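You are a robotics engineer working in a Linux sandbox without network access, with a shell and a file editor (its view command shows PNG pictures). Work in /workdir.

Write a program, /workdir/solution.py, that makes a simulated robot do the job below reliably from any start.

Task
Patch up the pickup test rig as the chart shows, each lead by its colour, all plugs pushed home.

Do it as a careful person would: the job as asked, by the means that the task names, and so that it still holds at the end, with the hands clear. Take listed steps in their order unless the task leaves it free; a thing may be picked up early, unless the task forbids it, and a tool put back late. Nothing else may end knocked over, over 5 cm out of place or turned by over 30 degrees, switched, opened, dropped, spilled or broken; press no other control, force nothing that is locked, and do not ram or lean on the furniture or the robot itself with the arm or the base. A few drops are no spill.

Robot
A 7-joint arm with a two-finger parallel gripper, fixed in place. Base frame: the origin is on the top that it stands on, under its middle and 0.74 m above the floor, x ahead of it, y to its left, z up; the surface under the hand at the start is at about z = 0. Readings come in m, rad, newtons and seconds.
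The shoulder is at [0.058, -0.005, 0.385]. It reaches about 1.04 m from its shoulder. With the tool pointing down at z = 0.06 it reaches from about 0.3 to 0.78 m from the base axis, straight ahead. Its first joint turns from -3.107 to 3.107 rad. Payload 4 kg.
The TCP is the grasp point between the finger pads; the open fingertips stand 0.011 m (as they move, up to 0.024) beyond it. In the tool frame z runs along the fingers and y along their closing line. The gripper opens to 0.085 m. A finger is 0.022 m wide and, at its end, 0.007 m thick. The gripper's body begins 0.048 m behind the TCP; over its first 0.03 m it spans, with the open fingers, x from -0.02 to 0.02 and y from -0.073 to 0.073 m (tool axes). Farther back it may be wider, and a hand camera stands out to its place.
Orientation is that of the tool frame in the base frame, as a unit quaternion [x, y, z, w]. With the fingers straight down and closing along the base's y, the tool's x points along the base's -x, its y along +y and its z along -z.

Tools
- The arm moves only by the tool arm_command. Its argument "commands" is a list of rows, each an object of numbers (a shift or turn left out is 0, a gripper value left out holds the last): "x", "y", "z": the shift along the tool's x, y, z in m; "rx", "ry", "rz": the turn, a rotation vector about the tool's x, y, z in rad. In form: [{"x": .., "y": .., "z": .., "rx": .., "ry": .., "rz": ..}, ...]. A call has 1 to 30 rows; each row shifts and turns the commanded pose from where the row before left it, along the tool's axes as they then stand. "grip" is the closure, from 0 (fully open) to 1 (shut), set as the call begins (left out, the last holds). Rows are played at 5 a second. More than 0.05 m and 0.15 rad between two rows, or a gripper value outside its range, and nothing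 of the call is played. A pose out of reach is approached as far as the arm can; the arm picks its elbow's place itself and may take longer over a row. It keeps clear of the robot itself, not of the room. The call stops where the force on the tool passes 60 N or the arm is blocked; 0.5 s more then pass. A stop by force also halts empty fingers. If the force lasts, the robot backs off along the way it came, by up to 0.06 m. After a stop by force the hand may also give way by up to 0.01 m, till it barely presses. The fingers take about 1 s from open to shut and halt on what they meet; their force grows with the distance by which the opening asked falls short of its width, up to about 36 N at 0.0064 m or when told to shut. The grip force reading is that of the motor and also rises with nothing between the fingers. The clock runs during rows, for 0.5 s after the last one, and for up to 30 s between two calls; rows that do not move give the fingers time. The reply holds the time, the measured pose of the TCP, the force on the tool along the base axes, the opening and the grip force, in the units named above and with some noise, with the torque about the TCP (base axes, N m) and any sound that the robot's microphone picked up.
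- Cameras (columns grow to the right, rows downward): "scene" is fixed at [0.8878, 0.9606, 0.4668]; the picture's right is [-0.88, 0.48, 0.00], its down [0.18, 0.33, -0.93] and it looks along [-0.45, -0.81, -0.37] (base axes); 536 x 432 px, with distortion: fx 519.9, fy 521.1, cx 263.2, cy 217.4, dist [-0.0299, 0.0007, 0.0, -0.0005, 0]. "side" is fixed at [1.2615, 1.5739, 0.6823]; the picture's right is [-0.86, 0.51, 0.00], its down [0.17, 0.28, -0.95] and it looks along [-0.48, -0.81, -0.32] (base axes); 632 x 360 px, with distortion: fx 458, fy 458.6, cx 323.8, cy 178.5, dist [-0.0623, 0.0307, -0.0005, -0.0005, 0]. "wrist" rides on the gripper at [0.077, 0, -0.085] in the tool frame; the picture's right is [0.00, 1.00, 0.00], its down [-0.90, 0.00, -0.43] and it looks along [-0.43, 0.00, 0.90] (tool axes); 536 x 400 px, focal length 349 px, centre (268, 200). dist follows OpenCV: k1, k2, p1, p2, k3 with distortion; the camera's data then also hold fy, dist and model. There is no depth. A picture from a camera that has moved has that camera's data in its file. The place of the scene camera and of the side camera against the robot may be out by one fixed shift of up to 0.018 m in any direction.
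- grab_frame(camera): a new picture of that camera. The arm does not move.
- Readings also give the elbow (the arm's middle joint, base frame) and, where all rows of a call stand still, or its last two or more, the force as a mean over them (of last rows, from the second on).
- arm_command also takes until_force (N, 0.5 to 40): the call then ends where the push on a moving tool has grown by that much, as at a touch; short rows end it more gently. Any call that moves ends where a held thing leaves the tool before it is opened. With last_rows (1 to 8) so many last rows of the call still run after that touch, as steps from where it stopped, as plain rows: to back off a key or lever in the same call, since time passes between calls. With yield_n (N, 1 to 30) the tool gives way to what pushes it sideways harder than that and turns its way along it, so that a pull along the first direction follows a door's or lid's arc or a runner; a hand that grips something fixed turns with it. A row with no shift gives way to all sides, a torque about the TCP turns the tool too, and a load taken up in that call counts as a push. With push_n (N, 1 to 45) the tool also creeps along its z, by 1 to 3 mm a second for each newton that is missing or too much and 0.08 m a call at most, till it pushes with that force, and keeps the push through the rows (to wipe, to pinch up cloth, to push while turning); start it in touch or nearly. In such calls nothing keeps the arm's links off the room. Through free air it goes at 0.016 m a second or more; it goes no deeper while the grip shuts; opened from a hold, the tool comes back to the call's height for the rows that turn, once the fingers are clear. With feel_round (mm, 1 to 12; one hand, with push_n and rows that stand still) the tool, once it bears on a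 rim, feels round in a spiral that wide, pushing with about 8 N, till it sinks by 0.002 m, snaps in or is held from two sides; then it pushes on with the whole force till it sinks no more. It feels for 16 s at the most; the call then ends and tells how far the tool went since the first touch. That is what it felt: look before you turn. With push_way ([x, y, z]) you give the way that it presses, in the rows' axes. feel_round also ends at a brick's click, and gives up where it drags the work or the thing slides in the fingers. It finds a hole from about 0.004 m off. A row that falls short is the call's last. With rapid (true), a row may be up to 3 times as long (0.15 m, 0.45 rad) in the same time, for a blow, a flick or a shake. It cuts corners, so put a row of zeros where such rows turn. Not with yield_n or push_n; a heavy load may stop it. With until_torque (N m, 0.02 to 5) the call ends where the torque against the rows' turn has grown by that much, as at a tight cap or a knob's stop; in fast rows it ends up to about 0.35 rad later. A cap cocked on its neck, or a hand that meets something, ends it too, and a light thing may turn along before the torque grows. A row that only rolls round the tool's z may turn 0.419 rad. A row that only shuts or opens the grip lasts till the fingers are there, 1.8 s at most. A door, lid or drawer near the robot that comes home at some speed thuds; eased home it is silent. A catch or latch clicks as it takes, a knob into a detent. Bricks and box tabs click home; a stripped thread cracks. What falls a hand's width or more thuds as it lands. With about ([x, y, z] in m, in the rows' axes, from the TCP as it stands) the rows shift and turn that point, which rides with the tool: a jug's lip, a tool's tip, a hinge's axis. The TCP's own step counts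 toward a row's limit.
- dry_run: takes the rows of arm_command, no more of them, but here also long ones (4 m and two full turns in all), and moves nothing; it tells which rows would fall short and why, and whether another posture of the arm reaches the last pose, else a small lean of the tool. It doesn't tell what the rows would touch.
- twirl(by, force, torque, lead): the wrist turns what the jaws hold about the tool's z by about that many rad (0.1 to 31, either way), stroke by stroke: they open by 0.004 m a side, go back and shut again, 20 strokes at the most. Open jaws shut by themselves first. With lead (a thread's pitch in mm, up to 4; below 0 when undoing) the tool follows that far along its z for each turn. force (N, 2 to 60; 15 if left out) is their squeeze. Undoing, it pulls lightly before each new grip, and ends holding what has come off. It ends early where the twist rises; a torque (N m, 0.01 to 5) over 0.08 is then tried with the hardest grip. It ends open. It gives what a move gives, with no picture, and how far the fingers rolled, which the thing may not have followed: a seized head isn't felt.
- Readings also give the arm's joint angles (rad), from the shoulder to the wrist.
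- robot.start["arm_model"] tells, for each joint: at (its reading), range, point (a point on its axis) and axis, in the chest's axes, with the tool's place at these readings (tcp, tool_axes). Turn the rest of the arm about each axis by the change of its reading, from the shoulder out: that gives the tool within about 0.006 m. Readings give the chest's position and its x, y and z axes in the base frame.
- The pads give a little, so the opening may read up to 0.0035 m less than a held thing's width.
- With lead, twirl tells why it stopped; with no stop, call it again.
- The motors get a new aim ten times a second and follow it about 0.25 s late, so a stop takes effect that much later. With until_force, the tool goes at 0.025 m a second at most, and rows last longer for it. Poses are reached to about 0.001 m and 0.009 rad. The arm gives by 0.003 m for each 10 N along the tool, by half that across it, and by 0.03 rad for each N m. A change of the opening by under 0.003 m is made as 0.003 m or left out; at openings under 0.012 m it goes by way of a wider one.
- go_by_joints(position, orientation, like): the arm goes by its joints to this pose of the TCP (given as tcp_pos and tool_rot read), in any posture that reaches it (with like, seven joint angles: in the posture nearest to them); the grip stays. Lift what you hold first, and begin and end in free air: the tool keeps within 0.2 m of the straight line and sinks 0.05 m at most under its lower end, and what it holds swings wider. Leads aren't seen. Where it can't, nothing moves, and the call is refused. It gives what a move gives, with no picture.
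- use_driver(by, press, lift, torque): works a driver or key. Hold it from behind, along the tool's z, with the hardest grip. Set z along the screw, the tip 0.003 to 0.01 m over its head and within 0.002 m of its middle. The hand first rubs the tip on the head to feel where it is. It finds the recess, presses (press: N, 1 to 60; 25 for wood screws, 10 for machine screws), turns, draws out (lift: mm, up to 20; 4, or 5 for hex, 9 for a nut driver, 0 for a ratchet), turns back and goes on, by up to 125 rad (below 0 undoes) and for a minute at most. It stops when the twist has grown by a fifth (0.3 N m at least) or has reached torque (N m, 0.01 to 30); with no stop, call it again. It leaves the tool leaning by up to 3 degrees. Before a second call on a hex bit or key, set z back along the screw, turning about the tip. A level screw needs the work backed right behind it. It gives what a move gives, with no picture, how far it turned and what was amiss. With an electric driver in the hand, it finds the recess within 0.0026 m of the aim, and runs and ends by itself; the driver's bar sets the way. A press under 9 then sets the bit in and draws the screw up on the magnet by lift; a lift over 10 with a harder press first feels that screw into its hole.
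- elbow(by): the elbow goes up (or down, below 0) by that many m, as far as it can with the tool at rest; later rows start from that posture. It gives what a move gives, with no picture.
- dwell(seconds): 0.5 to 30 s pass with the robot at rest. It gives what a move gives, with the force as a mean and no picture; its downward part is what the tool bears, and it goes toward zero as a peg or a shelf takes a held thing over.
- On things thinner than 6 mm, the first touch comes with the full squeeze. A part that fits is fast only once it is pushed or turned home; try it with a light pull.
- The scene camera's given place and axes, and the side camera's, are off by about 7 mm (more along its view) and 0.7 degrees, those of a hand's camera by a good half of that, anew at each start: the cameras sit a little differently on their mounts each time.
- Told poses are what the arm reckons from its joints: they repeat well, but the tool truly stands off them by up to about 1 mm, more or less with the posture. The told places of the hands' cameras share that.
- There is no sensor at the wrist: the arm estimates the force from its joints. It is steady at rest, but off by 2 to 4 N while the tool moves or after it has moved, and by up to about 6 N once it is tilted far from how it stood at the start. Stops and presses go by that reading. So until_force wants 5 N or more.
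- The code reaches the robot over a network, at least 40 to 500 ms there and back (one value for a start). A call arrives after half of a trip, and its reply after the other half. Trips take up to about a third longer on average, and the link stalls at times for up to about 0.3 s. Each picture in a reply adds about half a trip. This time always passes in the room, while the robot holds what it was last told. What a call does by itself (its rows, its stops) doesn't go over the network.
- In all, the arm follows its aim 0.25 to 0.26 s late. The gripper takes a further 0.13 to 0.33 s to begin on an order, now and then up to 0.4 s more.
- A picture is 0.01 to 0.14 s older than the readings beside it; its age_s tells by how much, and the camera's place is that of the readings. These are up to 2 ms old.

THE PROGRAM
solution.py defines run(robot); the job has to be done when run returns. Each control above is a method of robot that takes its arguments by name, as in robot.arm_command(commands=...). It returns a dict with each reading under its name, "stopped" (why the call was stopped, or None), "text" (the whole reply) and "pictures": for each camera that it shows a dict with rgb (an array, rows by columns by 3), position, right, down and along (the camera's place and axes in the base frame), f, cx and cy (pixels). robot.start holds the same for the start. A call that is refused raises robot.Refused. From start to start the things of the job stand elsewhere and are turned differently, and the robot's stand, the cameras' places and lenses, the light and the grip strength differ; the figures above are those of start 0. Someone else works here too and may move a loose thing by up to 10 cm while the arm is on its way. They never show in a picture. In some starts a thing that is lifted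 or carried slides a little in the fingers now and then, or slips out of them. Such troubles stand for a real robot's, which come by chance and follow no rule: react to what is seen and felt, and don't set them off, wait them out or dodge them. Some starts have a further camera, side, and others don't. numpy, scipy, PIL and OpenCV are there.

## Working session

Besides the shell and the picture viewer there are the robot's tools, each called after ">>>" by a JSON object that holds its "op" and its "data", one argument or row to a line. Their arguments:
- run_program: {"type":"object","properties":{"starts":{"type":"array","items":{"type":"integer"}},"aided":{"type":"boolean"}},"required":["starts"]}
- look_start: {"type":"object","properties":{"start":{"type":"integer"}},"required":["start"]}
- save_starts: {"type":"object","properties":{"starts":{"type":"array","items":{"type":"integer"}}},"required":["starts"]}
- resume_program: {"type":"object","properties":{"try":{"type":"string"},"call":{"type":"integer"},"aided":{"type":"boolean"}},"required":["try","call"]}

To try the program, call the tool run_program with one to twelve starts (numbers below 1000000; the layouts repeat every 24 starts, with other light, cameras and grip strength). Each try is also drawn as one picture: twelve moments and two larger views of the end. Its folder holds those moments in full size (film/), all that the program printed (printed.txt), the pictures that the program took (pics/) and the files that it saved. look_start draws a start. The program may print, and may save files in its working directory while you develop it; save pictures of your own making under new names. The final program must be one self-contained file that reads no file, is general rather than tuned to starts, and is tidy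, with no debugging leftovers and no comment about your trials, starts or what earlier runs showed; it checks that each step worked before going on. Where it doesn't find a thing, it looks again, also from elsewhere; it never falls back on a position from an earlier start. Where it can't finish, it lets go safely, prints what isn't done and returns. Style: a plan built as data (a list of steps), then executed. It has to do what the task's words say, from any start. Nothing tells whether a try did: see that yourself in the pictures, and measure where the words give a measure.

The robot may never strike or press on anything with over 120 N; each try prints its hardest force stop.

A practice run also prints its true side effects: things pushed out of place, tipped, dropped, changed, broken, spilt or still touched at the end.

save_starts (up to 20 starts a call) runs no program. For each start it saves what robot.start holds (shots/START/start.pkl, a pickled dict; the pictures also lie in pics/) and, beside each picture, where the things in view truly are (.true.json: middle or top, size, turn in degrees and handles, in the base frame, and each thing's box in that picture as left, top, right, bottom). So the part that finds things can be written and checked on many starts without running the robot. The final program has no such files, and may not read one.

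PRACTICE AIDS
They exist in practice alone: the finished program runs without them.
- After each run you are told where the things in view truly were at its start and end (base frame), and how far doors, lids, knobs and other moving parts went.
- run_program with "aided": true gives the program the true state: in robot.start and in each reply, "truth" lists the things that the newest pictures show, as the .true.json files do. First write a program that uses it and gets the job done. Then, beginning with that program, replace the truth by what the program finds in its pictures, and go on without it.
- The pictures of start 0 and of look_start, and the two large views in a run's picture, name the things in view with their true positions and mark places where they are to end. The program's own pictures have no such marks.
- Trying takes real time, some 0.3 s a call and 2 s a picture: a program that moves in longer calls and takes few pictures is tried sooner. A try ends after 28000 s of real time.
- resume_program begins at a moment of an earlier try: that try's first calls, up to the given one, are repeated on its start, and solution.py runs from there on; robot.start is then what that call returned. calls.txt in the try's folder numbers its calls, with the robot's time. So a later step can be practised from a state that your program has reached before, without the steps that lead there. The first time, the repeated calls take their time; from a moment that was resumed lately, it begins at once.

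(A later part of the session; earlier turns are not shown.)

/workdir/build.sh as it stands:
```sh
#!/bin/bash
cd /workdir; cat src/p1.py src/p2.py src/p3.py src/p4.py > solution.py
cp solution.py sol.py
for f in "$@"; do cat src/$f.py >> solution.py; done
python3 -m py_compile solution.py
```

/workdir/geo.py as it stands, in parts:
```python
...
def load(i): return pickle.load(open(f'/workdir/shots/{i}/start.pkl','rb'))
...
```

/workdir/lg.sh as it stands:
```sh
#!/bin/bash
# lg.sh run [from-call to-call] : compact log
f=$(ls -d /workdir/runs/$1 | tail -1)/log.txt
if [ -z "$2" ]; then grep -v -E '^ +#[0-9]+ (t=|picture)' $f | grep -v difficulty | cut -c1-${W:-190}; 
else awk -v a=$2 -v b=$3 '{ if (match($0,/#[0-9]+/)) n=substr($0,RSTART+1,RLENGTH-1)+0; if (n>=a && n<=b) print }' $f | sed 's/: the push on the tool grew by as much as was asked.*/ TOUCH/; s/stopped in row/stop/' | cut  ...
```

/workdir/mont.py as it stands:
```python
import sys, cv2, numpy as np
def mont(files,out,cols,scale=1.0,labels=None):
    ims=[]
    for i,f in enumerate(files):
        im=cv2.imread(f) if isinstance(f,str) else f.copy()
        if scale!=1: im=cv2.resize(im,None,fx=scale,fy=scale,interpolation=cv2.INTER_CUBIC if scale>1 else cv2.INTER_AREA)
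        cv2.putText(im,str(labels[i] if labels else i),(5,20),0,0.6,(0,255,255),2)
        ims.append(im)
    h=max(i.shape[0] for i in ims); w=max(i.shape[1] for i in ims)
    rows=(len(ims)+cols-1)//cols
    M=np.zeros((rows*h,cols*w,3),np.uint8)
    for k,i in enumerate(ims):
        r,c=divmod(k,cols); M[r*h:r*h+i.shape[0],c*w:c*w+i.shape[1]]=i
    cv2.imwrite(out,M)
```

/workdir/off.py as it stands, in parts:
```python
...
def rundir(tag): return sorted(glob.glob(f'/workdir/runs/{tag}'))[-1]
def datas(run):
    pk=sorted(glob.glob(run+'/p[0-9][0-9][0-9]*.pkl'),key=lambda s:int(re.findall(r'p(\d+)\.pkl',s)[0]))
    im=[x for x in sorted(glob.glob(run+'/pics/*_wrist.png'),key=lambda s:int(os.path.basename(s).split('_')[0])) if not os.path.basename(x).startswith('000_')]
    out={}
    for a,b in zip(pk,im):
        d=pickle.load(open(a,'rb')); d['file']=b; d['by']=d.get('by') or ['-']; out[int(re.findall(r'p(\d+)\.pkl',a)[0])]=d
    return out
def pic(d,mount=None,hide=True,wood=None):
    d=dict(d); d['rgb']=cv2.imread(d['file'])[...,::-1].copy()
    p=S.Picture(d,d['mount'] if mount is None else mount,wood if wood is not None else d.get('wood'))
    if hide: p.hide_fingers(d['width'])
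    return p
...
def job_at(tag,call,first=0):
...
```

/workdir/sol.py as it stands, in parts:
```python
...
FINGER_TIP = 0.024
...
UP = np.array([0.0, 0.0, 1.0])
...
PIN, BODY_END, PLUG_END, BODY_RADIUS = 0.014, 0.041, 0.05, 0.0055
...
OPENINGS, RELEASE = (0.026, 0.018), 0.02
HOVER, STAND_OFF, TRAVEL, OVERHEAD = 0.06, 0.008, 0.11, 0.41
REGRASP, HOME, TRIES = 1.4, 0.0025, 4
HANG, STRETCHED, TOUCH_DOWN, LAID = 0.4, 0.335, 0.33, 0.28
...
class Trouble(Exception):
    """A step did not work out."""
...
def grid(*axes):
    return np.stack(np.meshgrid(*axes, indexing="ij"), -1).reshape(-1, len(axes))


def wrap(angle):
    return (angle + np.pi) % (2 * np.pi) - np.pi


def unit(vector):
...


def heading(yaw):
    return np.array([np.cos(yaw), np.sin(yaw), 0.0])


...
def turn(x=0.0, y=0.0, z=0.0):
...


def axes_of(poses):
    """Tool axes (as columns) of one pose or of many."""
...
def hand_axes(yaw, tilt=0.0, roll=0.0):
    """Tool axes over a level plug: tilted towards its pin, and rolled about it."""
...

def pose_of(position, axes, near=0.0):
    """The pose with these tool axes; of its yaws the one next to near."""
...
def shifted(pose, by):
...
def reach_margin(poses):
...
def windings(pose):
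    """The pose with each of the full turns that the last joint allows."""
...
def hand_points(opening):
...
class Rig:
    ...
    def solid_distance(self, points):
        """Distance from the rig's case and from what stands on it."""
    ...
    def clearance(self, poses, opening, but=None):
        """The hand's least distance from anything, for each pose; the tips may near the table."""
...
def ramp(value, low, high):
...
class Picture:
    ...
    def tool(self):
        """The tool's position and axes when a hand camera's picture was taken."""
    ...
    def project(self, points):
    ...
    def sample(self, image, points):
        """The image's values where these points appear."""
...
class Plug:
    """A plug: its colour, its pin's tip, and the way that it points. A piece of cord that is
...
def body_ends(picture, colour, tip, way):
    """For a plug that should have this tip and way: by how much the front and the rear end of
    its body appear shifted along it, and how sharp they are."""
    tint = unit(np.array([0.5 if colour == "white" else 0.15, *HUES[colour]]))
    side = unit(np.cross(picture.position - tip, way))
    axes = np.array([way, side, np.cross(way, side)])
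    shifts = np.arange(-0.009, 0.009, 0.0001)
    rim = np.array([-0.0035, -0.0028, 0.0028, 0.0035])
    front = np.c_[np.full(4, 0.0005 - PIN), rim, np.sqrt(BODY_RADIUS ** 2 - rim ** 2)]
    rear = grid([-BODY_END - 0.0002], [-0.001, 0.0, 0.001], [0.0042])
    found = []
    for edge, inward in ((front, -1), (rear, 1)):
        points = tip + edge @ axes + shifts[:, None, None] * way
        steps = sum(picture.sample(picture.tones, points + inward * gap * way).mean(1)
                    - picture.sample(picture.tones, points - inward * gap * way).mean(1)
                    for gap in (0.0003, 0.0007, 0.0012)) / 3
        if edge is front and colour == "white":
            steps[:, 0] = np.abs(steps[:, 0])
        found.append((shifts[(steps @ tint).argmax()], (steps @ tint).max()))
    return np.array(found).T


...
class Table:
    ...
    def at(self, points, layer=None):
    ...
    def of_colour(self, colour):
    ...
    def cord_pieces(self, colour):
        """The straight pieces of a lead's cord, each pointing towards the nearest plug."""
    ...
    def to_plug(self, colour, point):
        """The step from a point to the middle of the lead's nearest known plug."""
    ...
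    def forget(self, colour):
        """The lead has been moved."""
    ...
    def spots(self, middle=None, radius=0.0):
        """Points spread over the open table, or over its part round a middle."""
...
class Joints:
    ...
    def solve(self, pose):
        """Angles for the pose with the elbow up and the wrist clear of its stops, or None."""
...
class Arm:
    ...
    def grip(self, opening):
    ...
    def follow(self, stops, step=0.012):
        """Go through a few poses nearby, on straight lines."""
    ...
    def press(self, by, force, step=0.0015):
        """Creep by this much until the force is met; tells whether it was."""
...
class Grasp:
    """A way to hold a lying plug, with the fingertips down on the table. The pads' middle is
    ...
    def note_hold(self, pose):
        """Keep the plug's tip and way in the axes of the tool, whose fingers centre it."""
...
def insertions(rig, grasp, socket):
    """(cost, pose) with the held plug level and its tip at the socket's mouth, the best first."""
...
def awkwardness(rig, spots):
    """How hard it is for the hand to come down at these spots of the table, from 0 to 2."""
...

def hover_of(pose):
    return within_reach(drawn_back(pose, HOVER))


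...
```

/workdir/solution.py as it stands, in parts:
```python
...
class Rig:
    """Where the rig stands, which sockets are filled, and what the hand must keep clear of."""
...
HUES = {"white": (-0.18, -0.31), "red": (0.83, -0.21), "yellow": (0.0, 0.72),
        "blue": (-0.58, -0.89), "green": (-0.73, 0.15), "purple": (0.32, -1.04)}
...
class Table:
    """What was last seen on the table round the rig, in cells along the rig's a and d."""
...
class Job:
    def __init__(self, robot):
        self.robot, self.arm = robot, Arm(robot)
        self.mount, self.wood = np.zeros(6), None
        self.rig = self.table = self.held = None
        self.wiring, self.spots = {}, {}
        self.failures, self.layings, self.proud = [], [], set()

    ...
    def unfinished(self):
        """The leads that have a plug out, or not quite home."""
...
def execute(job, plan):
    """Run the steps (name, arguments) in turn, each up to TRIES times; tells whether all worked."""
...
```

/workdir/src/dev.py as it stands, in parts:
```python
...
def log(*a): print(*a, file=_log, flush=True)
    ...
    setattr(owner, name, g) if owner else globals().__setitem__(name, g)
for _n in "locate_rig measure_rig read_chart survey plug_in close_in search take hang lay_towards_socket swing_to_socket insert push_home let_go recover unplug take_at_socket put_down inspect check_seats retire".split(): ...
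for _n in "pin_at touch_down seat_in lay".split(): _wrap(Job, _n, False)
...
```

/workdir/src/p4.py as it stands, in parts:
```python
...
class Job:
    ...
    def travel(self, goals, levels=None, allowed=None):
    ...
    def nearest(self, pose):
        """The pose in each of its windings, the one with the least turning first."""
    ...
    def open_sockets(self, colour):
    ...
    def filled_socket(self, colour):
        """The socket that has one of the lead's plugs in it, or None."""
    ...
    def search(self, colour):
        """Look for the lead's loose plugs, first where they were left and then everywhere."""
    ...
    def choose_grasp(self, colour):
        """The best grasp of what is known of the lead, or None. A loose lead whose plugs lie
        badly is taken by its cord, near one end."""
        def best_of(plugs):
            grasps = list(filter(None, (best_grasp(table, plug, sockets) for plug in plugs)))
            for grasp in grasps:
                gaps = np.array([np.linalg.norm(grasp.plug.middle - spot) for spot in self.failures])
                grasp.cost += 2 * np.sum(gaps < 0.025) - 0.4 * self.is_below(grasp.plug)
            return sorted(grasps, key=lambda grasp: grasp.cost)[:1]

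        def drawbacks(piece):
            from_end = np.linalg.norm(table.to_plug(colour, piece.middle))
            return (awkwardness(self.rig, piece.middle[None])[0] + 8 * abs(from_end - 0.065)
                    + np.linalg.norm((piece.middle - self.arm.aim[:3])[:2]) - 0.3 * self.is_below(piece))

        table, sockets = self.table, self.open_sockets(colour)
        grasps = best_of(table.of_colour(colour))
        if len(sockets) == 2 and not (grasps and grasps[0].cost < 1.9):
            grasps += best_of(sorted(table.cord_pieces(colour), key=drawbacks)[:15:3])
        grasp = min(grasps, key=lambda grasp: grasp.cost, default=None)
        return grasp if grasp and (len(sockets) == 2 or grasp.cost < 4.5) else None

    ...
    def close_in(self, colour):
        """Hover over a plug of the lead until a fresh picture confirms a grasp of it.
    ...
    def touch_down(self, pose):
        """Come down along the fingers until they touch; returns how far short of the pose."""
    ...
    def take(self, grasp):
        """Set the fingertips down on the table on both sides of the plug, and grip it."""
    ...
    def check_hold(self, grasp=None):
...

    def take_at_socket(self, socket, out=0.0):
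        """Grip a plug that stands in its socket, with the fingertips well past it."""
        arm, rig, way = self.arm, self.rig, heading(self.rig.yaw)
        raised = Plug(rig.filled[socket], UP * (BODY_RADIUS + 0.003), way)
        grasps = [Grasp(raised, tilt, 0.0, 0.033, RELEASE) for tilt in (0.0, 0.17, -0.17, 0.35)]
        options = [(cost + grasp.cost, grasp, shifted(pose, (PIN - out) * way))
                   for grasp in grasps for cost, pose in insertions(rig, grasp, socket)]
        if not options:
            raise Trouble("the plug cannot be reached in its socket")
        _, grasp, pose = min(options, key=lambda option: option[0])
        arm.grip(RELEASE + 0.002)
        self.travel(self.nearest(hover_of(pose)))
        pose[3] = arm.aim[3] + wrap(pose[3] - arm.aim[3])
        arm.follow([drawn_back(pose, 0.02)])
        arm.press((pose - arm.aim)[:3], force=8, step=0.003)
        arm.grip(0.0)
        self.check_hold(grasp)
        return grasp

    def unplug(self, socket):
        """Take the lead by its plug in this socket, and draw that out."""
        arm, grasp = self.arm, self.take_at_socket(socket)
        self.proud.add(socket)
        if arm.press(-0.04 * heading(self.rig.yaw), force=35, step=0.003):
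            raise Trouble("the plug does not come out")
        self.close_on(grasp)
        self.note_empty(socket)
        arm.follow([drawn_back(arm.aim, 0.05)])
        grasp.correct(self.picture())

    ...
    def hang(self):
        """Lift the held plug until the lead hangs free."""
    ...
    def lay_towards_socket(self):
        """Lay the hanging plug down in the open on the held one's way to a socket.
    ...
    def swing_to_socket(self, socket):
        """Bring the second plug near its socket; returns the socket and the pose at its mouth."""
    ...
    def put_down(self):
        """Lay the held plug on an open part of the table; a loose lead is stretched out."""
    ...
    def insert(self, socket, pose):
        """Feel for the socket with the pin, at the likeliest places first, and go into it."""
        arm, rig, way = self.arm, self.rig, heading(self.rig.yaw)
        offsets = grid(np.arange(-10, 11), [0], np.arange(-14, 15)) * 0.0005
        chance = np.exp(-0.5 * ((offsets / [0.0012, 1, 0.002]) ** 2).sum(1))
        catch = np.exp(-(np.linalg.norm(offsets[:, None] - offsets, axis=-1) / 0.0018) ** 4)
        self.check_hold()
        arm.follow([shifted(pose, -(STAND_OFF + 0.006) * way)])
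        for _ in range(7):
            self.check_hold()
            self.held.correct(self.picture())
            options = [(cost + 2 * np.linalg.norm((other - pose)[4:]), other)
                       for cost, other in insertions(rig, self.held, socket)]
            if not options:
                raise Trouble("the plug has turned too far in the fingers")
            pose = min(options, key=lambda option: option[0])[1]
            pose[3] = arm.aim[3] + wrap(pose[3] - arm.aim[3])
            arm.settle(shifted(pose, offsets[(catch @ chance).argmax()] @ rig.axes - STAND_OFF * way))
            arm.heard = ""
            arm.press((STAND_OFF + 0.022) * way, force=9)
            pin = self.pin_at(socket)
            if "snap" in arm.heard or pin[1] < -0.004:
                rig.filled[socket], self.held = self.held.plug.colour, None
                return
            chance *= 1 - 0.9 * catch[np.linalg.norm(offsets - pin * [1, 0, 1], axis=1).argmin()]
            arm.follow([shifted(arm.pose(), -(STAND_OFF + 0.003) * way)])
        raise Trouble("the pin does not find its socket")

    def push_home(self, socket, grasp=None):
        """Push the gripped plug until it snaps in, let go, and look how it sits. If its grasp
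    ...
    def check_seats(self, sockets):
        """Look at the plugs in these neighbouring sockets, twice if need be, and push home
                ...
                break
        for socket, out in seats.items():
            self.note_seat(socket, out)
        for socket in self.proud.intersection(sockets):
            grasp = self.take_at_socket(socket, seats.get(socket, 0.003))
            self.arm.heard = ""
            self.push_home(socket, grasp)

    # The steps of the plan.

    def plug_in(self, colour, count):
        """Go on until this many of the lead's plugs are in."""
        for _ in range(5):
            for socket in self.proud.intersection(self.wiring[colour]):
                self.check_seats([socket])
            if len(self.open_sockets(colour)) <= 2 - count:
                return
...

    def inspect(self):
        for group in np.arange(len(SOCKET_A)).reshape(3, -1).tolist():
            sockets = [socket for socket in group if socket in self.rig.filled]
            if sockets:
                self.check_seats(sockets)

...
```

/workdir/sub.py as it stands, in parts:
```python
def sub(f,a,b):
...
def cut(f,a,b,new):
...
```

```bash
cd /workdir && cat > t29.py <<'E'
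import glob,re,sys,numpy as np
# first-try statistics of the insertions: where the pin was when it went in
rows=[]
for run in sorted(glob.glob('runs/01[67]_start*')):
    cur=None
    for l in open(run+'/log.txt'):
        if '> insert' in l: cur=[]
        m=re.search(r'pin_at \((\d+)\) (\[.*\])',l)
        if m and cur is not None: cur.append(np.array(eval(m.group(2)))*1e3); s=int(m.group(1))
        if ('> push_home' in l or '! insert' in l) and cur:
            rows.append((run[-2:],s,cur,'!' in l)); cur=None
print(len(rows),np.bincount([len(r[2]) for r in rows]))
for r in rows:
    if len(r[2])>1: print(r[0],r[1],' '.join('(%.1f %.1f %.1f)'%tuple(x) for x in r[2]),'FAIL'*r[3])
first=np.array([r[2][0] for r in rows if len(r[2])==1]); print(first.mean(0),first.std(0)); print(np.sort(first[:,1]).round(1)[::6])
E
python3 t29.py
```

```text
170 [  0 160   1   5   1   0   0   3]
40 7 (-0.7 -1.3 0.1) (1.1 0.1 -2.0) (-0.3 -8.6 0.2) 
41 11 (-0.0 -0.6 0.1) (0.4 0.7 -2.7) (0.8 -8.2 0.5) 
42 1 (0.2 -1.9 -0.2) (0.1 -0.5 -2.3) (0.0 -1.1 1.4) (-0.6 -9.0 0.2) 
46 0 (-0.5 -0.6 -0.2) (0.7 -0.6 -1.4) (0.7 -0.5 3.1) (1.0 -0.8 1.1) (-0.9 -0.4 -2.9) (-1.3 -0.9 1.6) (1.7 -0.7 -2.8) FAIL
46 1 (0.2 -3.5 0.1) (-0.1 0.5 -3.4) (0.1 -7.7 0.4) 
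52 2 (0.1 -1.1 0.0) (0.5 0.5 -2.2) (0.3 -8.1 0.6) 
52 11 (-0.1 0.6 0.1) (-0.5 2.3 -3.1) (0.5 0.9 1.0) (-0.3 2.1 3.0) (0.0 1.6 -1.2) (-2.3 2.0 0.0) (1.4 1.5 -0.4) FAIL
55 3 (-0.2 -2.9 -1.4) (0.2 -1.8 3.0) (-0.6 -2.6 -1.4) (-0.2 -1.9 2.3) (0.8 -2.1 1.1) (-0.9 -1.8 0.1) (-0.3 -10.3 -2.8) 
61 2 (0.3 -1.4 0.4) (0.5 0.4 -3.3) (0.3 -8.0 0.2) 
61 11 (0.5 -0.1 -0.3) (0.1 -5.9 0.8) 
[ 0.055625 -8.16375  -0.200625] [0.51886256 0.89864394 0.38818438]
[-10.3  -9.8  -9.3  -9.1  -9.   -8.9  -8.8  -8.7  -8.6  -8.6  -8.4  -8.4
  -8.3  -8.2  -8.2  -8.   -7.9  -7.8  -7.7  -7.6  -7.5  -7.5  -7.4  -7.3
  -7.2  -7.1  -6.2]
```

```bash
cd /workdir && for a in "48 420 450" "55 76 106" "46 326 356"; do set -- $a; echo == $1; W=250 ./lg.sh "017_start$1" $2 $3 | grep -E "stop|pin_at|correct|seat_in|n=(19|2[0-9])|snap" | sed 's/q=\[[^]]*\]//; s/the force on the tool.*asked//' | cut -c1-150; done; grep -h "grasp_force" -r runs/017_start48/calls.txt | head -3; head -5 runs/017_start48/calls.txt | cut -c1-300
```

```text
== 48
  = correct d=[ 0.5 -0.  -0.6] tip=[-33.3   0.3  22.2] tilt 0.117 -> 0.097
    #430 t=1050 n=21 adz=[0.0178, 0.0255, 0.0601] F=[-0.4, 1.2, -4.5] w=0.0108  stop 18: ; the commanded pose now lies on the r 
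  = pin_at (6) [-0.0007, -0.0098, -0.0009]
    #431 t=1053 n=19 adz=[0.0179, 0.0239, 0.0603] F=[-0.1, 2.5, -5.4] w=0.0108  stop 14: ; the commanded pose now lies on the r 
  = seat_in (_, 6) 0.0051
  = seat_in (_, 6) 0.0051
  = seat_in (_, 6) 0.0053
    #445 t=1075 n=19 adz=[0.018, 0.0214, 0.0586] F=[1.1, 0.6, -1.5] w=0.0108  stop 16: ; the commanded pose now lies on the r snap
   = seat_in (_, 6) -0.0004
== 55
  = correct d=[ 0.  -0.   0.3] tip=[-32.6  -1.2  19.9] tilt 0.024 -> 0.032
    #82 t=190 n=21 adz=[-0.0175, 0.0241, 0.0605] F=[-2.1, -0.1, -0.9] w=0.0109  stop 18: ; the commanded pose now lies on the r 
  = pin_at (5) [0.0, -0.0091, -0.0005]
    #83 t=193 n=19 adz=[-0.0175, 0.0224, 0.0611] F=[-2.8, 0.1, -0.1] w=0.0109  stop 12: ; the commanded pose now lies on the r 
  = seat_in (_, 5) 0.0045
  = seat_in (_, 5) 0.0045
  = seat_in (_, 5) 0.0046
    #97 t=214 n=19 adz=[-0.0139, 0.0222, 0.0581] F=[-2.0, 4.7, 0.2] w=0.0109  stop 12: ; the commanded pose now lies on the r snap
   = seat_in (_, 5) 0.0002
== 46
  = correct d=[-0.5 -0.7  0.8] tip=[-38.3  -0.7  14.1] tilt -0.169 -> -0.145
  = correct d=[ 0.1  0.  -0.3] tip=[-38.1  -0.6  13.8] tilt -0.145 -> -0.154
    #337 t=702 n=21 adz=[0.0175, 0.0281, 0.0615] F=[0.2, 1.9, -0.6] w=0.0109  stop 16: ; the commanded pose now lies on the r 
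  = pin_at (6) [-0.0002, -0.0073, -0.0002]
    #338 t=706 n=19 adz=[0.0178, 0.0237, 0.0597] F=[-0.7, 0.6, 2.2] w=0.0109  stop 16: ; the commanded pose now lies on the r 
  = seat_in (_, 6) 0.0046
  = seat_in (_, 6) 0.0049
  = seat_in (_, 6) 0.0049
    #352 t=726 n=19 adz=[0.0176, 0.0215, 0.0586] F=[1.9, 2.2, 2.1] w=0.0109  stop 16: ; the commanded pose now lies on the r snap
   = seat_in (_, 6) 0.0003
1 0.2 s grab_frame
2 0.6 s grab_frame
3 1.0 s grab_frame
4 9.3 s arm_command
5 11.7 s go_by_joints
```

```bash
cd /workdir && cat > t30.py <<'E'
from off import *
import sys
D=datas(rundir('017_start46'))
ims=[]
for k in (87,96):
    d=D[k]; p=pic(d,hide=False); c,tip,way=d['held']
    pos,ax=p.tool(); T=pos+ax@tip; W=ax@way
    print(k,S.body_ends(p,c,T,W))
    side=S.unit(np.cross(p.position-T,W)); axes=np.array([W,side,np.cross(W,side)])
    rim=np.array([-0.0035,-0.0028,0.0028,0.0035]); front=np.c_[np.full(4,0.0005-S.PIN),rim,np.sqrt(S.BODY_RADIUS**2-rim**2)]
    sh=np.arange(-0.012,0.0141,0.001)
    pts=T+front@axes+sh[:,None,None]*W
    v=p.sample(p.tones,pts).mean(1)
    for i in range(3): print(' '.join('%5.2f'%x for x in v[:,i]))
    print(p.project(pts[[0,12,-1]]).round(0).reshape(3,-1))
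E
python3 t30.py
```

```text
87 [[-0.009   0.0001]
 [ 0.1268  0.998 ]]
-0.65 -0.47 -0.30 -0.09 -0.06 -0.01  0.01  0.03  0.04  0.05  0.07  0.07  0.05  0.04  0.02  0.03  0.03  0.02  0.03  0.02  0.03  0.02  0.02  0.02  0.01  0.01  0.02
-0.16 -0.16 -0.18 -0.18 -0.18 -0.17 -0.17 -0.17 -0.17 -0.18 -0.17 -0.16 -0.10 -0.04 -0.01 -0.01 -0.02 -0.02 -0.01 -0.01 -0.01 -0.01 -0.00 -0.01 -0.00 -0.01 -0.00
-0.29 -0.30 -0.30 -0.31 -0.31 -0.31 -0.30 -0.30 -0.30 -0.30 -0.30 -0.28 -0.19 -0.07 -0.02 -0.02 -0.01 -0.01 -0.01 -0.01 -0.00  0.01  0.01  0.01  0.02  0.02  0.01
[[258. 285. 260. 286. 275. 286. 276. 285.]
 [258. 309. 260. 310. 274. 310. 276. 309.]
 [259. 335. 260. 336. 274. 336. 276. 335.]]
96 [[-0.0072 -0.0031]
 [ 0.0529  0.5146]]
 0.00  0.02  0.04  0.07  0.10  0.14  0.18  0.21  0.23  0.25  0.26  0.28  0.28  0.29  0.29  0.29  0.30  0.30  0.30  0.30  0.30  0.31  0.32  0.16 -0.30 -0.53 -0.51
-0.19 -0.19 -0.19 -0.19 -0.19 -0.19 -0.19 -0.19 -0.19 -0.19 -0.19 -0.19 -0.18 -0.19 -0.19 -0.19 -0.19 -0.19 -0.19 -0.19 -0.19 -0.19 -0.19 -0.17 -0.11 -0.06 -0.05
-0.33 -0.33 -0.33 -0.33 -0.33 -0.33 -0.32 -0.33 -0.33 -0.32 -0.32 -0.32 -0.32 -0.32 -0.33 -0.32 -0.32 -0.32 -0.32 -0.32 -0.32 -0.32 -0.32 -0.30 -0.22 -0.14 -0.12
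[[257. 281. 259. 282. 273. 282. 274. 281.]
 [257. 297. 259. 298. 272. 298. 274. 296.]
 [258. 313. 260. 314. 272. 314. 274. 313.]]
```

```bash
cd /workdir && cp -r src src_v4 && cp sol.py sol_v4.py && cat sub.py && python3 - <<'E'
from sub import *
sub('p2','''        if edge is front and colour == "white":
            steps[:, 0] = np.abs(steps[:, 0])
''','''        if edge is front:
            # A shadow on the body changes its brightness, but not its hue.
            steps[:, 0] = np.minimum(np.abs(steps[:, 0]), 3 * np.maximum(steps[:, 1:] @ tint[1:], 0))
''')
E
./build.sh dev; cat > t31.py <<'E'
from off import *
import sol_v4 as O
n=0; out=[]
for run in sorted(glob.glob('/workdir/runs/01[67]_start*')):
    for k,d in datas(run).items():
        if d['held'] is None or d['by'][0] not in('take','insert','unplug'): continue
        p=pic(d,hide=False); c,tip,way=d['held']; pos,ax=p.tool(); T=pos+ax@tip; W=ax@way
        a=O.body_ends(p,c,T,W); b=S.body_ends(p,c,T,W); n+=1
        out.append((c,b[0,0]-a[0,0],a[1,0],b[1,0],b[1,1]))
        if abs(a[0,0]-b[0,0])>0.0004 or b[1].min()<0.11 or abs(b[0,0]-b[0,1])>0.003: print(run[-2:],k,c,d['by'][0],a.ravel().round(4),b.ravel().round(4))
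for c in S.HUES:
    v=np.array([o[1:] for o in out if o[0]==c]); print(c,len(v),v[:,0].mean().round(5),v[:,0].std().round(5),v[:,1:].min(0))
E
python3 t31.py
```

```text
def sub(f,a,b):
    f='/workdir/src/'+f+'.py'; s=open(f).read(); assert s.count(a)==1,(f,s.count(a),a); open(f,'w').write(s.replace(a,b))
def cut(f,a,b,new):
    f='/workdir/src/'+f+'.py'; s=open(f).read(); i=s.index(a); j=s.index(b,i) if b else len(s); open(f,'w').write(s[:i]+new+s[j:])
46 87 white take [-0.009   0.0001  0.1268  0.998 ] [0.0001 0.0001 0.1267 0.998 ]
46 96 white insert [-0.0072 -0.0031  0.0529  0.5146] [-0.0074 -0.0031  0.0068  0.5146]
46 100 white insert [-0.0048 -0.0001  0.0498  0.5507] [-0.0016 -0.0001  0.0047  0.5507]
46 104 white insert [-0.0043 -0.      0.0543  0.5328] [-0.     -0.      0.0054  0.5328]
46 108 white insert [-0.0044  0.0001  0.049   0.5128] [-0.006   0.0001  0.0084  0.5128]
46 112 white insert [-0.0044 -0.      0.0538  0.5286] [-0.006  -0.      0.0155  0.5286]
46 116 white insert [-0.0044 -0.      0.045   0.5353] [-0.0059 -0.      0.0062  0.5353]
46 120 white insert [-0.0045 -0.0001  0.054   0.5223] [ 0.0009 -0.0001  0.0092  0.5223]
47 45 yellow take [-0.0001 -0.0005  0.343   1.0706] [-0.001  -0.0005  0.4058  1.0706]
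55 135 yellow take [-0.0016 -0.0009  0.3677  0.9168] [-0.0023 -0.0009  0.48    0.9168]
62 241 white take [-0.0021  0.0011  0.3372  1.3134] [-0.0021  0.0011  0.3372  1.3134]
62 250 white insert [-0.0008 -0.0007  0.6661  1.1588] [-0.0003 -0.0007  0.4966  1.1588]
62 269 white unplug [-0.0005 -0.0011  0.6995  1.2055] [ 0.0001 -0.0011  0.459   1.2055]
white 66 0.00033 0.00147 [0.045  0.0047 0.5128]
red 62 2e-05 0.00012 [0.2208 0.2807 0.5201]
yellow 62 -8e-05 0.00018 [0.2663 0.3093 0.6332]
blue 59 -2e-05 8e-05 [0.3161 0.3161 0.3051]
green 56 6e-05 0.00014 [0.2549 0.3626 0.4753]
purple 69 -1e-05 8e-05 [0.3501 0.4436 0.483 ]
```

```bash
cd /workdir && python3 - <<'E'
from sub import *
sub('p2','''        if edge is front:
            # A shadow on the body changes its brightness, but not its hue.
''','''        if edge is front and colour == "white":
            # A shadow on the body changes its brightness, but not its hue.
''')
sub('p1','HOVER, STAND_OFF, TRAVEL, OVERHEAD = 0.06, 0.008, 0.11, 0.41','HOVER, STAND_OFF, TRAVEL, OVERHEAD = 0.06, 0.006, 0.11, 0.41')
sub('p1','REGRASP, HOME, TRIES = 1.4, 0.0025, 4','REGRASP, HOPELESS, HOME, TRIES = 1.4, 4.5, 0.0025, 4')
sub('p3','''def hover_of(pose):
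''','''def drags(table, colour):
    """(pose, step) with which the shut fingertips drag a lead into the open, the best first."""
    rig, room, options = table.rig, table.room(), []
    parts = table.of_colour(colour) + table.cord_pieces(colour)[::2]
    points = np.array([part.middle for part in parts]).reshape(-1, 3) * [1, 1, 0]
    from_plug = np.array([np.linalg.norm(table.to_plug(colour, point)) for point in points])
    for yaw, lean, spin in grid(np.arange(12) * np.pi / 6, [0, 0.2, 0.4, 0.6], np.arange(4) * np.pi / 2):
        axes, way = hand_axes(yaw, -lean) @ turn(z=spin), heading(yaw)
        edge = 0.007 if abs(np.sin(spin)) > 0.5 else 0.011
        tip = hand_axes(yaw, -lean) @ [-edge, 0, FINGER_TIP]
        poses, step = shifted(pose_of(-tip, axes), points - 0.012 * way), 0.11 * way
        costs = (awkwardness(rig, points + step) + lean + 4 * np.abs(from_plug - 0.03)
                 + ramp(-table.at(points - 0.018 * way, room), -0.012, -0.004)
                 + ramp(-table.at(points + step, room), -0.05, 0))
        usable = np.minimum(reach_margin(poses), reach_margin(shifted(poses, np.tile(step, (len(poses), 1))))) > 0.005
        options += [(cost, pose, step) for cost, pose in zip(costs[usable], poses[usable])]
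    options.sort(key=lambda option: option[0])
    clear = ((wound, step) for _, pose, step in options
             if rig.clearance([hover_of(pose), pose, shifted(pose, step)], 0.0).min() > 0.008
             for wound in windings(pose))
    return list(itertools.islice(clear, 12))


def hover_of(pose):
''')
sub('p3','reach_margin(shifted(poses, np.tile(step, (len(poses), 1))))) > 0.005','reach_margin(shifted(poses, step))) > 0.005')
sub('p4','''        return grasp if grasp and (len(sockets) == 2 or grasp.cost < 4.5) else None''','''        return grasp if grasp and grasp.cost < HOPELESS else None''')
cut('p4','    def take_at_socket(','    def unplug(','''    def drag_out(self, colour):
        """Drag a lead that cannot be taken where it lies into the open."""
        arm, options = self.arm, drags(self.table, colour)
        if not options:
            raise Trouble("the lead is not seen anywhere within reach")
        arm.grip(0.0)
        pose, step = options[self.travel([hover_of(pose) for pose, _ in options])]
        self.table.forget(colour)
        self.touch_down(pose)
        arm.press(step, force=15, step=0.004)
        self.spots[colour] = arm.aim[:3]
        arm.follow([hover_of(arm.aim)])

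    def take_at_socket(self, socket, out=0.0):
        """Grip a plug that stands in its socket. The fingertips come down close to the face and
        go well past the plug, which clears a cord that may be caught in front of it."""
        arm, rig, way = self.arm, self.rig, heading(self.rig.yaw)
        options = []
        for tilt, past in itertools.product((0.0, 0.09, 0.17, 0.35, -0.17), (0.011, 0.003)):
            grasp = Grasp(Plug(rig.filled[socket], UP * (BODY_RADIUS + past), way), tilt, 0.0, 0.034, RELEASE)
            options += [(cost + abs(tilt - 0.12) - 60 * past, grasp, shifted(pose, (PIN - out) * way))
                        for cost, pose in insertions(rig, grasp, socket)]
        if not options:
            raise Trouble("the plug cannot be reached in its socket")
        _, grasp, pose = min(options, key=lambda option: option[0])
        arm.grip(RELEASE + 0.002)
        self.travel(self.nearest(hover_of(pose)))
        pose[3] = arm.aim[3] + wrap(pose[3] - arm.aim[3])
        gap = rig.solid_distance(hand_points(arm.opening) @ axes_of(pose).T + pose[:3]).min() - 0.0015
        arm.follow([shifted(pose, gap * way + 0.035 * UP)])
        arm.press(-0.035 * UP, force=10, step=0.003)
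        arm.follow([shifted(arm.aim, -gap * way)])
        arm.grip(0.0)
        self.check_hold(grasp)
        grasp.plug.tip = rig.socket(socket, out - PIN)
        grasp.note_hold(arm.pose())
        return grasp

''')
sub('p4','''        arm.follow([shifted(pose, -(STAND_OFF + 0.006) * way)])
''','''        arm.follow([shifted(pose, rise * UP - STAND_OFF * way) for rise in (0.025, 0.0)])
''')
sub('p4','arm.press((STAND_OFF + 0.022) * way, force=9)','arm.press((STAND_OFF + 0.022) * way, force=13)')
sub('p4','pin[1] < -0.004:','pin[1] < -0.0045:')
cut('p4','    # The steps of the plan.','    def inspect(','''    def is_stuck(self, socket):
        """Push a plug home if it stands out, twice if need be; tells whether it still does."""
        for _ in range(2):
            if socket in self.proud:
                self.check_seats([socket])
        return socket in self.proud

    # The steps of the plan.

    def plug_in(self, colour, count):
        """Go on until this many of the lead's plugs are home."""
        for _ in range(6):
            stuck = next(filter(self.is_stuck, self.wiring[colour]), None)
            if stuck is not None:
                self.unplug(stuck)
            elif len(self.open_sockets(colour)) <= 2 - count:
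                return
            elif grasp := self.close_in(colour):
                self.take(grasp)
            elif self.filled_socket(colour) is not None:
                self.unplug(self.filled_socket(colour))
            else:
                self.drag_out(colour)
                continue
            sockets = self.open_sockets(colour)
            if not self.held.direct:
                self.put_down()
                continue
            if len(sockets) == 2:
                self.hang()
                socket, pose = self.lay_towards_socket()
            else:
                socket, pose = self.swing_to_socket(*sockets)
            self.insert(socket, pose)
            self.push_home(socket)
        raise Trouble("the plug keeps having to be taken again")

''')
s=open('src/dev.py').read().replace('take hang lay_towards','take drag_out hang lay_towards'); open('src/dev.py','w').write(s)
E
./build.sh dev; python3 --version; cat src/x1.py src/x2.py; cat > t28.py <<'E'
from off import *
import time
j=job_at('017_start42',168)
t=j.table; rig=j.rig
t0=time.time(); o=S.drags(t,'white'); print(time.time()-t0)
for pose,step in o: print(pose.round(3),step.round(3),S.reach_margin(pose).round(3),rig.clearance(pose,0.0).round(3), j.arm.joints.solve(pose) is not None)
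print(S.drags(t,'yellow')[:1])
E
python3 t28.py
```

```text
Python 3.13.15
def run(robot):
    j=Job(robot); arm=j.arm
    pics=[Picture(d) for d in robot.start['pictures'].values()]
    place,s=find_rig(pics); log('coarse',place,s); j.rig=rig=Rig(*place)
    j.travel(j.rig_pose(0,0.12,0.33),height=0.36)
    p=j.view(); place,s=find_rig([p]); log('wrist',place,s); rig.place(*place)
    align_to_holes(p,rig); h=sight_holes(p,rig,0.002); log(rig.origin,rig.yaw,len(h)); S=[(p,h)]
    for pose in ((0,-0.02,0.4,0,0.6),):
        j.travel(j.rig_pose(*pose)); log(read_chart(j.view(),rig))
    for pose in ((-0.33,0.2,0.3,-0.5),(-0.12,0.06,0.1,-0.6),(0.12,0.06,0.1,0.6),(0.33,0.2,0.3,0.5)):
        try:
            j.travel(j.rig_pose(*pose)); p=j.view(); h=sight_holes(p,rig,0.006); log(len(h))
            if len(h)>1: S.append((p,h)); j.mount,e=calibrate(S,rig); log(j.mount,e,rig.origin,rig.yaw)
        except Trouble as t: log('TROUBLE',t)
    print(_time.time()-_T0)
def run(robot):
    j=Job(robot); arm=j.arm; J=Joints(robot.start); r=j.robot; t=0
    def go(p):
        nonlocal t
        p=np.array(p,float); q=J.solve(p)
        if q is None: log('none',p); return
        try:
            rep=r.go_by_joints(position=p[:3].tolist(),orientation=Rotation.from_matrix(axes_of(p)).as_quat().tolist(),like=q.tolist())
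        except robot.Refused as e: log('refused',p,q,e); return
        arm.reply=rep; arm.aim=p
        log('dt %.1f'%(rep['t']-t),'err',(arm.pose()-p),'dq',np.round(np.array(rep['joint angles'])-q,2)); t=rep['t']
        return rep
    rep=go([0.25,0.25,0.42,-2,0,0]); log(rep['text'])
    go([0.25,0.25,0.42,-5,0,0]); go([0.25,0.20,0.42,-5,0,0]); go([0.2,-0.4,0.42,-6,0,0]); go([0.2,-0.4,0.09,-6,0,0]); go([0.2,-0.4,0.04,-6,0,0])
    go([0.25,-0.3,0.12,-6.28,0,0]); go([0.315,-0.0,0.12,-6.28,0.1,0]); arm.nudge([0,0,-0.05]); arm.nudge([0,0,0.05]);t=arm.reply['t']
    go([0.315,0.02,0.12,0,0.2,0]); arm.nudge([0,0,-0.05]); arm.nudge([0,0,0.05]);t=arm.reply['t']
    go(within_reach([0.2,0.0,0.12,-3,0,0])); go([0.1,0.35,0.3,-3,0,0])
0.2658712863922119
[ 0.173  0.176  0.026 -2.618 -0.1    0.173] [0.095 0.055 0.   ] 0.014 [0.012] True
[ 0.172  0.183  0.026 -2.618 -0.1    0.173] [0.095 0.055 0.   ] 0.018 [0.014] True
[ 0.17   0.19   0.026 -2.618 -0.1    0.173] [0.095 0.055 0.   ] 0.022 [0.013] True
[ 0.168  0.194  0.026 -2.618 -0.1    0.173] [0.095 0.055 0.   ] 0.025 [0.013] True
[ 0.179  0.186  0.025 -3.665 -0.173  0.1  ] [0.055 0.095 0.   ] 0.03 [0.009] True
[ 0.179  0.154  0.026 -5.76  -0.2    0.346] [0.095 0.055 0.   ] 0.06 [0.015] True
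[ 0.179  0.154  0.026  0.524 -0.2    0.346] [0.095 0.055 0.   ] 0.06 [0.015] True
[ 0.183  0.156  0.025 -1.047 -0.2    0.346] [0.095 0.055 0.   ] 0.064 [0.015] True
[ 0.179  0.154  0.026 -2.618 -0.2    0.346] [0.095 0.055 0.   ] 0.06 [0.018] True
[ 0.183  0.156  0.025 -4.189 -0.2    0.346] [0.095 0.055 0.   ] 0.064 [0.015] True
[ 0.167  0.204  0.025 -3.142 -0.2    0.   ] [0.   0.11 0.  ] 0.034 [0.011] True
[ 0.18   0.146  0.026 -5.76  -0.2    0.346] [0.095 0.055 0.   ] 0.055 [0.015] True
[]
```

```bash
cd /workdir && python3 - <<'E'
from sub import *
sub('p4','''        for _ in range(6):
            stuck = next(filter(self.is_stuck, self.wiring[colour]), None)
            if stuck is not None:
                self.unplug(stuck)
            elif len(self.open_sockets(colour)) <= 2 - count:
                return
            elif grasp''','''        while True:
            stuck = next(filter(self.is_stuck, self.wiring[colour]), None)
            if stuck is None and len(self.open_sockets(colour)) <= 2 - count:
                return
            self.attempts[colour] += 1
            if self.attempts[colour] > ATTEMPTS:
                raise Trouble("the lead has been tried too often")
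            if stuck is not None:
                self.unplug(stuck)
            elif grasp''')
sub('p4','''            self.push_home(socket)
        raise Trouble("the plug keeps having to be taken again")
''','''            self.push_home(socket)
''')
sub('p4','''        self.wiring, self.spots = {}, {}
''','''        self.wiring, self.spots, self.attempts = {}, {}, dict.fromkeys(HUES, 0)
''')
sub('p1','REGRASP, HOPELESS, HOME, TRIES = 1.4, 4.5, 0.0025, 4','REGRASP, HOPELESS, HOME = 1.4, 4.5, 0.0025\nTRIES, ATTEMPTS = 4, 20')
E
cat > mkres.py <<'E'
# mkres.py RUN CALL 'plan' [proud] -> src/xr.py : harness that restores the job's state and runs a plan
from off import *
import sys
tag,call,plan=sys.argv[1],int(sys.argv[2]),sys.argv[3]
D=datas(rundir(tag)); d=D[max(k for k in D if k<=call)]
st=pickle.load(open('/workdir/shots/1/start.pkl','rb'))
tl=lambda x: {k:tl(v) for k,v in x.items()} if isinstance(x,dict) else np.asarray(x).tolist()
n=int(re.findall(r'start(\d+)',tag)[0])
st=pickle.load(open('/workdir/shots/%d/start.pkl'%(n%24),'rb'))
open('src/xr.py','w').write(f'''
def run(robot):
    print(list(robot.start))
    st=dict(robot.start)
    for k,v in {({k:tl(st[k]) for k in ('arm_model','chest axes','chest position')})!r}.items(): st.setdefault(k,v)
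    class R:
        start=st; Refused=robot.Refused
        def __getattr__(s,n): return getattr(robot,n)
    j=Job(R()); j.arm.opening={d['width']!r}
    j.rig=Rig(*{tl(d['rig'][:3])}); j.rig.filled={ {int(k):v for k,v in d['rig'][3].items()} }; j.mount=np.array({tl(d['mount'])}); j.wood=np.array({tl(d['wood'])}); j.table=Table(j.rig)
    j.wiring={{'white':[0,2],'red':[1,4],'yellow':[3,8],'blue':[5,9],'green':[6,10],'purple':[7,11]}}
    j.proud=set({sys.argv[4] if len(sys.argv)>4 else ''})
    execute(j,{plan}); print(j.unfinished()); log("END real %.0f" % (_time.time() - _T0))
''')
E
W=150 ./lg.sh 017_start42 336 342; sed -n 338,342p runs/017_start42/calls.txt; python3 mkres.py 017_start42 340 '[("plug_in","green",2),("survey",),("plug_in","white",1),("plug_in","white",2)]' '[6]'; ./build.sh dev xr; tail -12 solution.py | cut -c1-300
```

```text
    #336 t=750 n=21 adz=[0.0178, 0.0233, 0.0615] F=[-0.9, -0.6, -1.5] w=0.0109 q=[-0.5, 0.8, -0.0, 2.4, -0.2, -0.0, -2.5] stop 18: the force on the to
  = pin_at (6) [0.0003, -0.0093, 0.0002]
 > push_home (6)
    #337 t=754 n=19 adz=[0.0175, 0.017, 0.0605] F=[0.5, -0.2, -1.2] w=0.0109 q=[-0.4, 0.8, 0.0, 2.3, -0.2, 0.1, -2.5] stop 17: the force on the tool c
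  > let_go ()
    #338 t=755 n=1 adz=[0.0175, 0.0171, 0.0605] F=[1.5, -0.1, -1.3] w=0.0109 q=[-0.4, 0.8, 0.0, 2.3, -0.2, 0.1, -2.5]  
    #339 t=756 n=1 adz=[0.0175, 0.0173, 0.0604] F=[-0.4, -0.8, -1.2] w=0.0195 q=[-0.4, 0.8, 0.0, 2.3, -0.2, 0.1, -2.5]  
    #340 t=758 n=6 adz=[0.0175, 0.0159, 0.1202] F=[-0.5, -1.6, -0.5] w=0.0195 q=[-0.4, 0.6, 0.1, 2.3, -0.2, 0.3, -2.5]  
    #341 picture ['push_home', 'plug_in']
  = seat_in (_, 6) 0.0036
 > check_seats ((6))
    #342 t=759 n=0 adz=[0.018, 0.0202, 0.1594] F=[-0.4, -1.6, -0.2] w=0.0195 q=[-0.4, 0.5, 0.1, 2.3, -0.2, 0.4, -2.5]  
338 758.1 s grab_frame
339 759.3 s go_by_joints
340 759.5 s grab_frame
341 760.6 s go_by_joints
342 760.7 s grab_frame
def run(robot):
    print(list(robot.start))
    st=dict(robot.start)
    for k,v in {'arm_model': {'at': [0.30404, 0.62902, 0.858, 1.57882, -0.50492, 1.1685, -2.48029], 'range': [[-3.05433, 3.05433], [-2.19911, 2.19911], [-3.05433, 3.05433], [0.03491, 2.53073], [-3.05433, 3.05433], [-2.04204, 2.04204], [-3.05433, 3.05433]], 'point': [[0.06, 0.0, -0.1283], [0.0616, -0
    class R:
        start=st; Refused=robot.Refused
        def __getattr__(s,n): return getattr(robot,n)
    j=Job(R()); j.arm.opening=0.0109
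    j.rig=Rig(*[0.34512814338636477, -0.11502009493386212, 0.0032824369779243935]); j.rig.filled={9: 'blue', 5: 'blue', 8: 'yellow', 3: 'yellow', 1: 'red', 4: 'red', 10: 'green'}; j.mount=np.array([0.003109191042495694, 0.0034186306742265823, -0.003839474138508701, -0.008625409398785037, 0.000876991
    j.wiring={'white':[0,2],'red':[1,4],'yellow':[3,8],'blue':[5,9],'green':[6,10],'purple':[7,11]}
    j.proud=set([6])
    execute(j,[("plug_in","green",2),("survey",),("plug_in","white",1),("plug_in","white",2)]); print(j.unfinished()); log("END real %.0f" % (_time.time() - _T0))
```

```bash
cd /workdir && python3 mkres.py 017_start42 341 '[("plug_in","green",2),("survey",),("plug_in","white",1),("plug_in","white",2)]' '[6]'; ./build.sh dev xr; grep -n "j.rig=Rig" solution.py | cut -c1-250
```

```text
2024:    j.rig=Rig(*[0.34512814338636477, -0.11502009493386212, 0.0032824369779243935]); j.rig.filled={9: 'blue', 5: 'blue', 8: 'yellow', 3: 'yellow', 1: 'red', 4: 'red', 10: 'green', 6: 'green'}; j.mount=np.array([0.003109191042495694, 0.00341863067
```

>>> {"op": "resume_program", "data": {
  "try": "017_start42",
  "call": 338
}}

```text
start 42: the program ran to its end; ended at 988 s after 102 calls; force stops 1, the hardest at 60 N; side effects: none; picture: runs/018_start42/film.png
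truly, at the start (base frame, m): white patch lead middle [0.169, 0.157, 0.003]; white plug middle [0.155, 0.061, 0.006], turned -153.0 degrees; white plug middle [0.195, 0.064, 0.006], turned -123.0 degrees; red plug middle [0.159, -0.298, 0.006], turned -111.0 degrees; red plug middle [0.192, -0.321, 0.006], turned 163.0 degrees; yellow patch lead middle [0.261, 0.264, 0.003]; yellow plug middle [0.251, 0.168, 0.006], turned -123.0 degrees; yellow plug middle [0.291, 0.172, 0.006], turned -144.0 degrees; blue patch lead middle [0.266, -0.504, 0.003]; blue plug middle [0.23, -0.414, 0.006], turned -152.0 degrees; blue plug middle [0.269, -0.407, 0.006], turned -1.0 degrees; green patch lead middle [0.428, 0.283, 0.003]; green plug middle [0.395, 0.192, 0.006], turned -165.0 degrees; green plug middle [0.434, 0.186, 0.006], turned -135.0 degrees; purple patch lead middle [0.381, -0.516, 0.003]; purple plug middle [0.357, -0.422, 0.006], turned -100.0 degrees
truly, at the end (base frame, m): white patch lead middle [0.246, 0.048, 0.026]; white plug middle [0.335, 0.011, 0.042], turned -90.0 degrees; white plug middle [0.335, 0.083, 0.042], turned -89.0 degrees; red patch lead middle [0.293, -0.156, 0.013]; red plug middle [0.227, -0.132, 0.006], turned 69.0 degrees; red plug middle [0.249, -0.259, 0.009], turned -169.0 degrees; yellow patch lead middle [0.287, -0.108, 0.017]; yellow plug middle [0.335, -0.025, 0.042], turned 88.0 degrees; yellow plug middle [0.335, -0.205, 0.042], turned -87.0 degrees; blue patch lead middle [0.194, -0.247, 0.009]; blue plug middle [0.335, -0.241, 0.042], turned 106.0 degrees; green patch lead middle [0.25, -0.205, 0.022]; green plug middle [0.335, -0.277, 0.042], turned 86.0 degrees; green plug middle [0.335, -0.133, 0.042], turned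 85.0 degrees; purple patch lead middle [0.381, -0.516, 0.003]; purple plug middle [0.357, -0.422, 0.006], turned -100.0 degrees
['stopped', 'text', 't', 'tcp_pos', 'tool_rot', 'contact_force', 'torque', 'gripper_width', 'grasp_force', 'joint angles', 'elbow', 'chest position', 'chest axes', 'stops so far', 'taken', 'pictures', 'arm_model']
['purple']
```

```bash
cd /workdir; W=160 ./lg.sh 018_start42 | head -70; grep -c . runs/018_start42/calls.txt; grep -n "60 N\|blocked" runs/018_start42/log.txt | cut -c1-250
```

```text
> plug_in (green, 2)
 > check_seats ((6))
  = seat_in (_, 6) inf
  = seat_in (_, 6) inf
 > close_in (green)
  > search (green)
  = search  True
 = close_in  G(green at [0.1301, 0.3205, 0.0055] yaw 2.91 tilt -0.00 lean [ 0.08 -0.02] op 0.026 hold 0.66 cost 0.28 tip [-0.034   0.      0.0201])
 > take (G(green at [0.1301, 0.3205, 0.0055] yaw 2.91 tilt -0.00 lean [ 0.08 -0.02] op 0.026 hold 0.66 cost 0.28 tip [-0.034   0.      0.0201]))
  = touch_down ([0.031, -0.2492, 0.0255, -3.3699, 0.0779, -0.0181]) 0.0003
  = correct d=[ 1.8 -0.3  0.8] tip=[-31.8  -0.3  21.2] tilt 0.001 -> 0.014
 > swing_to_socket (6)
 = swing_to_socket  (6, [0.3131, -0.1328, 0.0628, -6.2799, 0.0, -0.0135])
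 > insert (6, [0.3131, -0.1328, 0.0628, -6.2799, 0.0, -0.0135])
  = correct d=[-0.  -0.  -0.7] tip=[-31.8  -0.3  20.5] tilt 0.014 -> -0.006
  = pin_at (6) [0.0002, -0.0098, -0.0005]
 > push_home (6)
  > let_go ()
  = seat_in (_, 6) 0.0000
> survey ()
> plug_in (white, 1)
 > close_in (white)
 > drag_out (white)
  = touch_down ([0.1745, 0.168, 0.0257, -2.618, -0.1, 0.1732]) 0.0002
 > close_in (white)
  > search (white)
  = search  True
 = close_in  G(white at [-0.2325, 0.1144, 0.0055] yaw -2.12 tilt 0.17 lean [-0.15  0.09] op 0.026 hold 0.57 cost 0.91 tip [-0.0335  0.      0.0261])
 > take (G(white at [-0.2325, 0.1144, 0.0055] yaw -2.12 tilt 0.17 lean [-0.15  0.09] op 0.026 hold 0.57 cost 0.91 tip [-0.0335  0.      0.0261]))
  = touch_down ([0.2351, 0.1256, 0.0255, -2.1198, -0.145, 0.0887]) 0.0002
  = correct d=[ 1.7 -0.2  0. ] tip=[-31.9  -0.2  26.3] tilt 0.170 -> 0.167
 > hang ()
 > lay_towards_socket ()
  = lay (_) 0
 = lay_towards_socket  (0, [0.3087, 0.0915, 0.0607, 0.0389, -0.4154, -0.1731])
 > insert (0, [0.3087, 0.0915, 0.0607, 0.0389, -0.4154, -0.1731])
  = correct d=[-0.1 -0.  -0.3] tip=[-32.   -0.2  26. ] tilt 0.167 -> 0.158
  = pin_at (0) [-0.0008, -0.0099, -0.0001]
 > push_home (0)
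  > let_go ()
  = seat_in (_, 0) -0.0007
> plug_in (white, 2)
 > close_in (white)
  > search (white)
  = search  True
 = close_in  G(white at [-0.4282, 0.1456, 0.0055] yaw 1.47 tilt -0.09 lean [-0.09  0.01] op 0.026 hold 0.67 cost 0.45 tip [-0.0369  0.      0.0161])
 > take (G(white at [-0.4282, 0.1456, 0.0055] yaw 1.47 tilt -0.09 lean [-0.09  0.01] op 0.026 hold 0.67 cost 0.45 tip [-0.0369  0.      0.0161]))
  = touch_down ([0.1974, 0.305, 0.0249, -4.8127, -0.0895, 0.009]) 0.0005
  = correct d=[-0.1 -0.1  0.8] tip=[-36.9  -0.1  17.5] tilt -0.089 -> -0.068
 > swing_to_socket (2)
 = swing_to_socket  (2, [0.3091, 0.011, 0.062, 0.0033, -0.0002, 0.0682])
 > insert (2, [0.3091, 0.011, 0.062, 0.0033, -0.0002, 0.0682])
  = correct d=[ 0.3  0.  -0.3] tip=[-36.6  -0.1  17.2] tilt -0.068 -> -0.077
  = pin_at (2) [-0.0007, -0.0103, -0.0001]
 > push_home (2)
  > let_go ()
  = seat_in (_, 2) -0.0003
END real 1098
440
```

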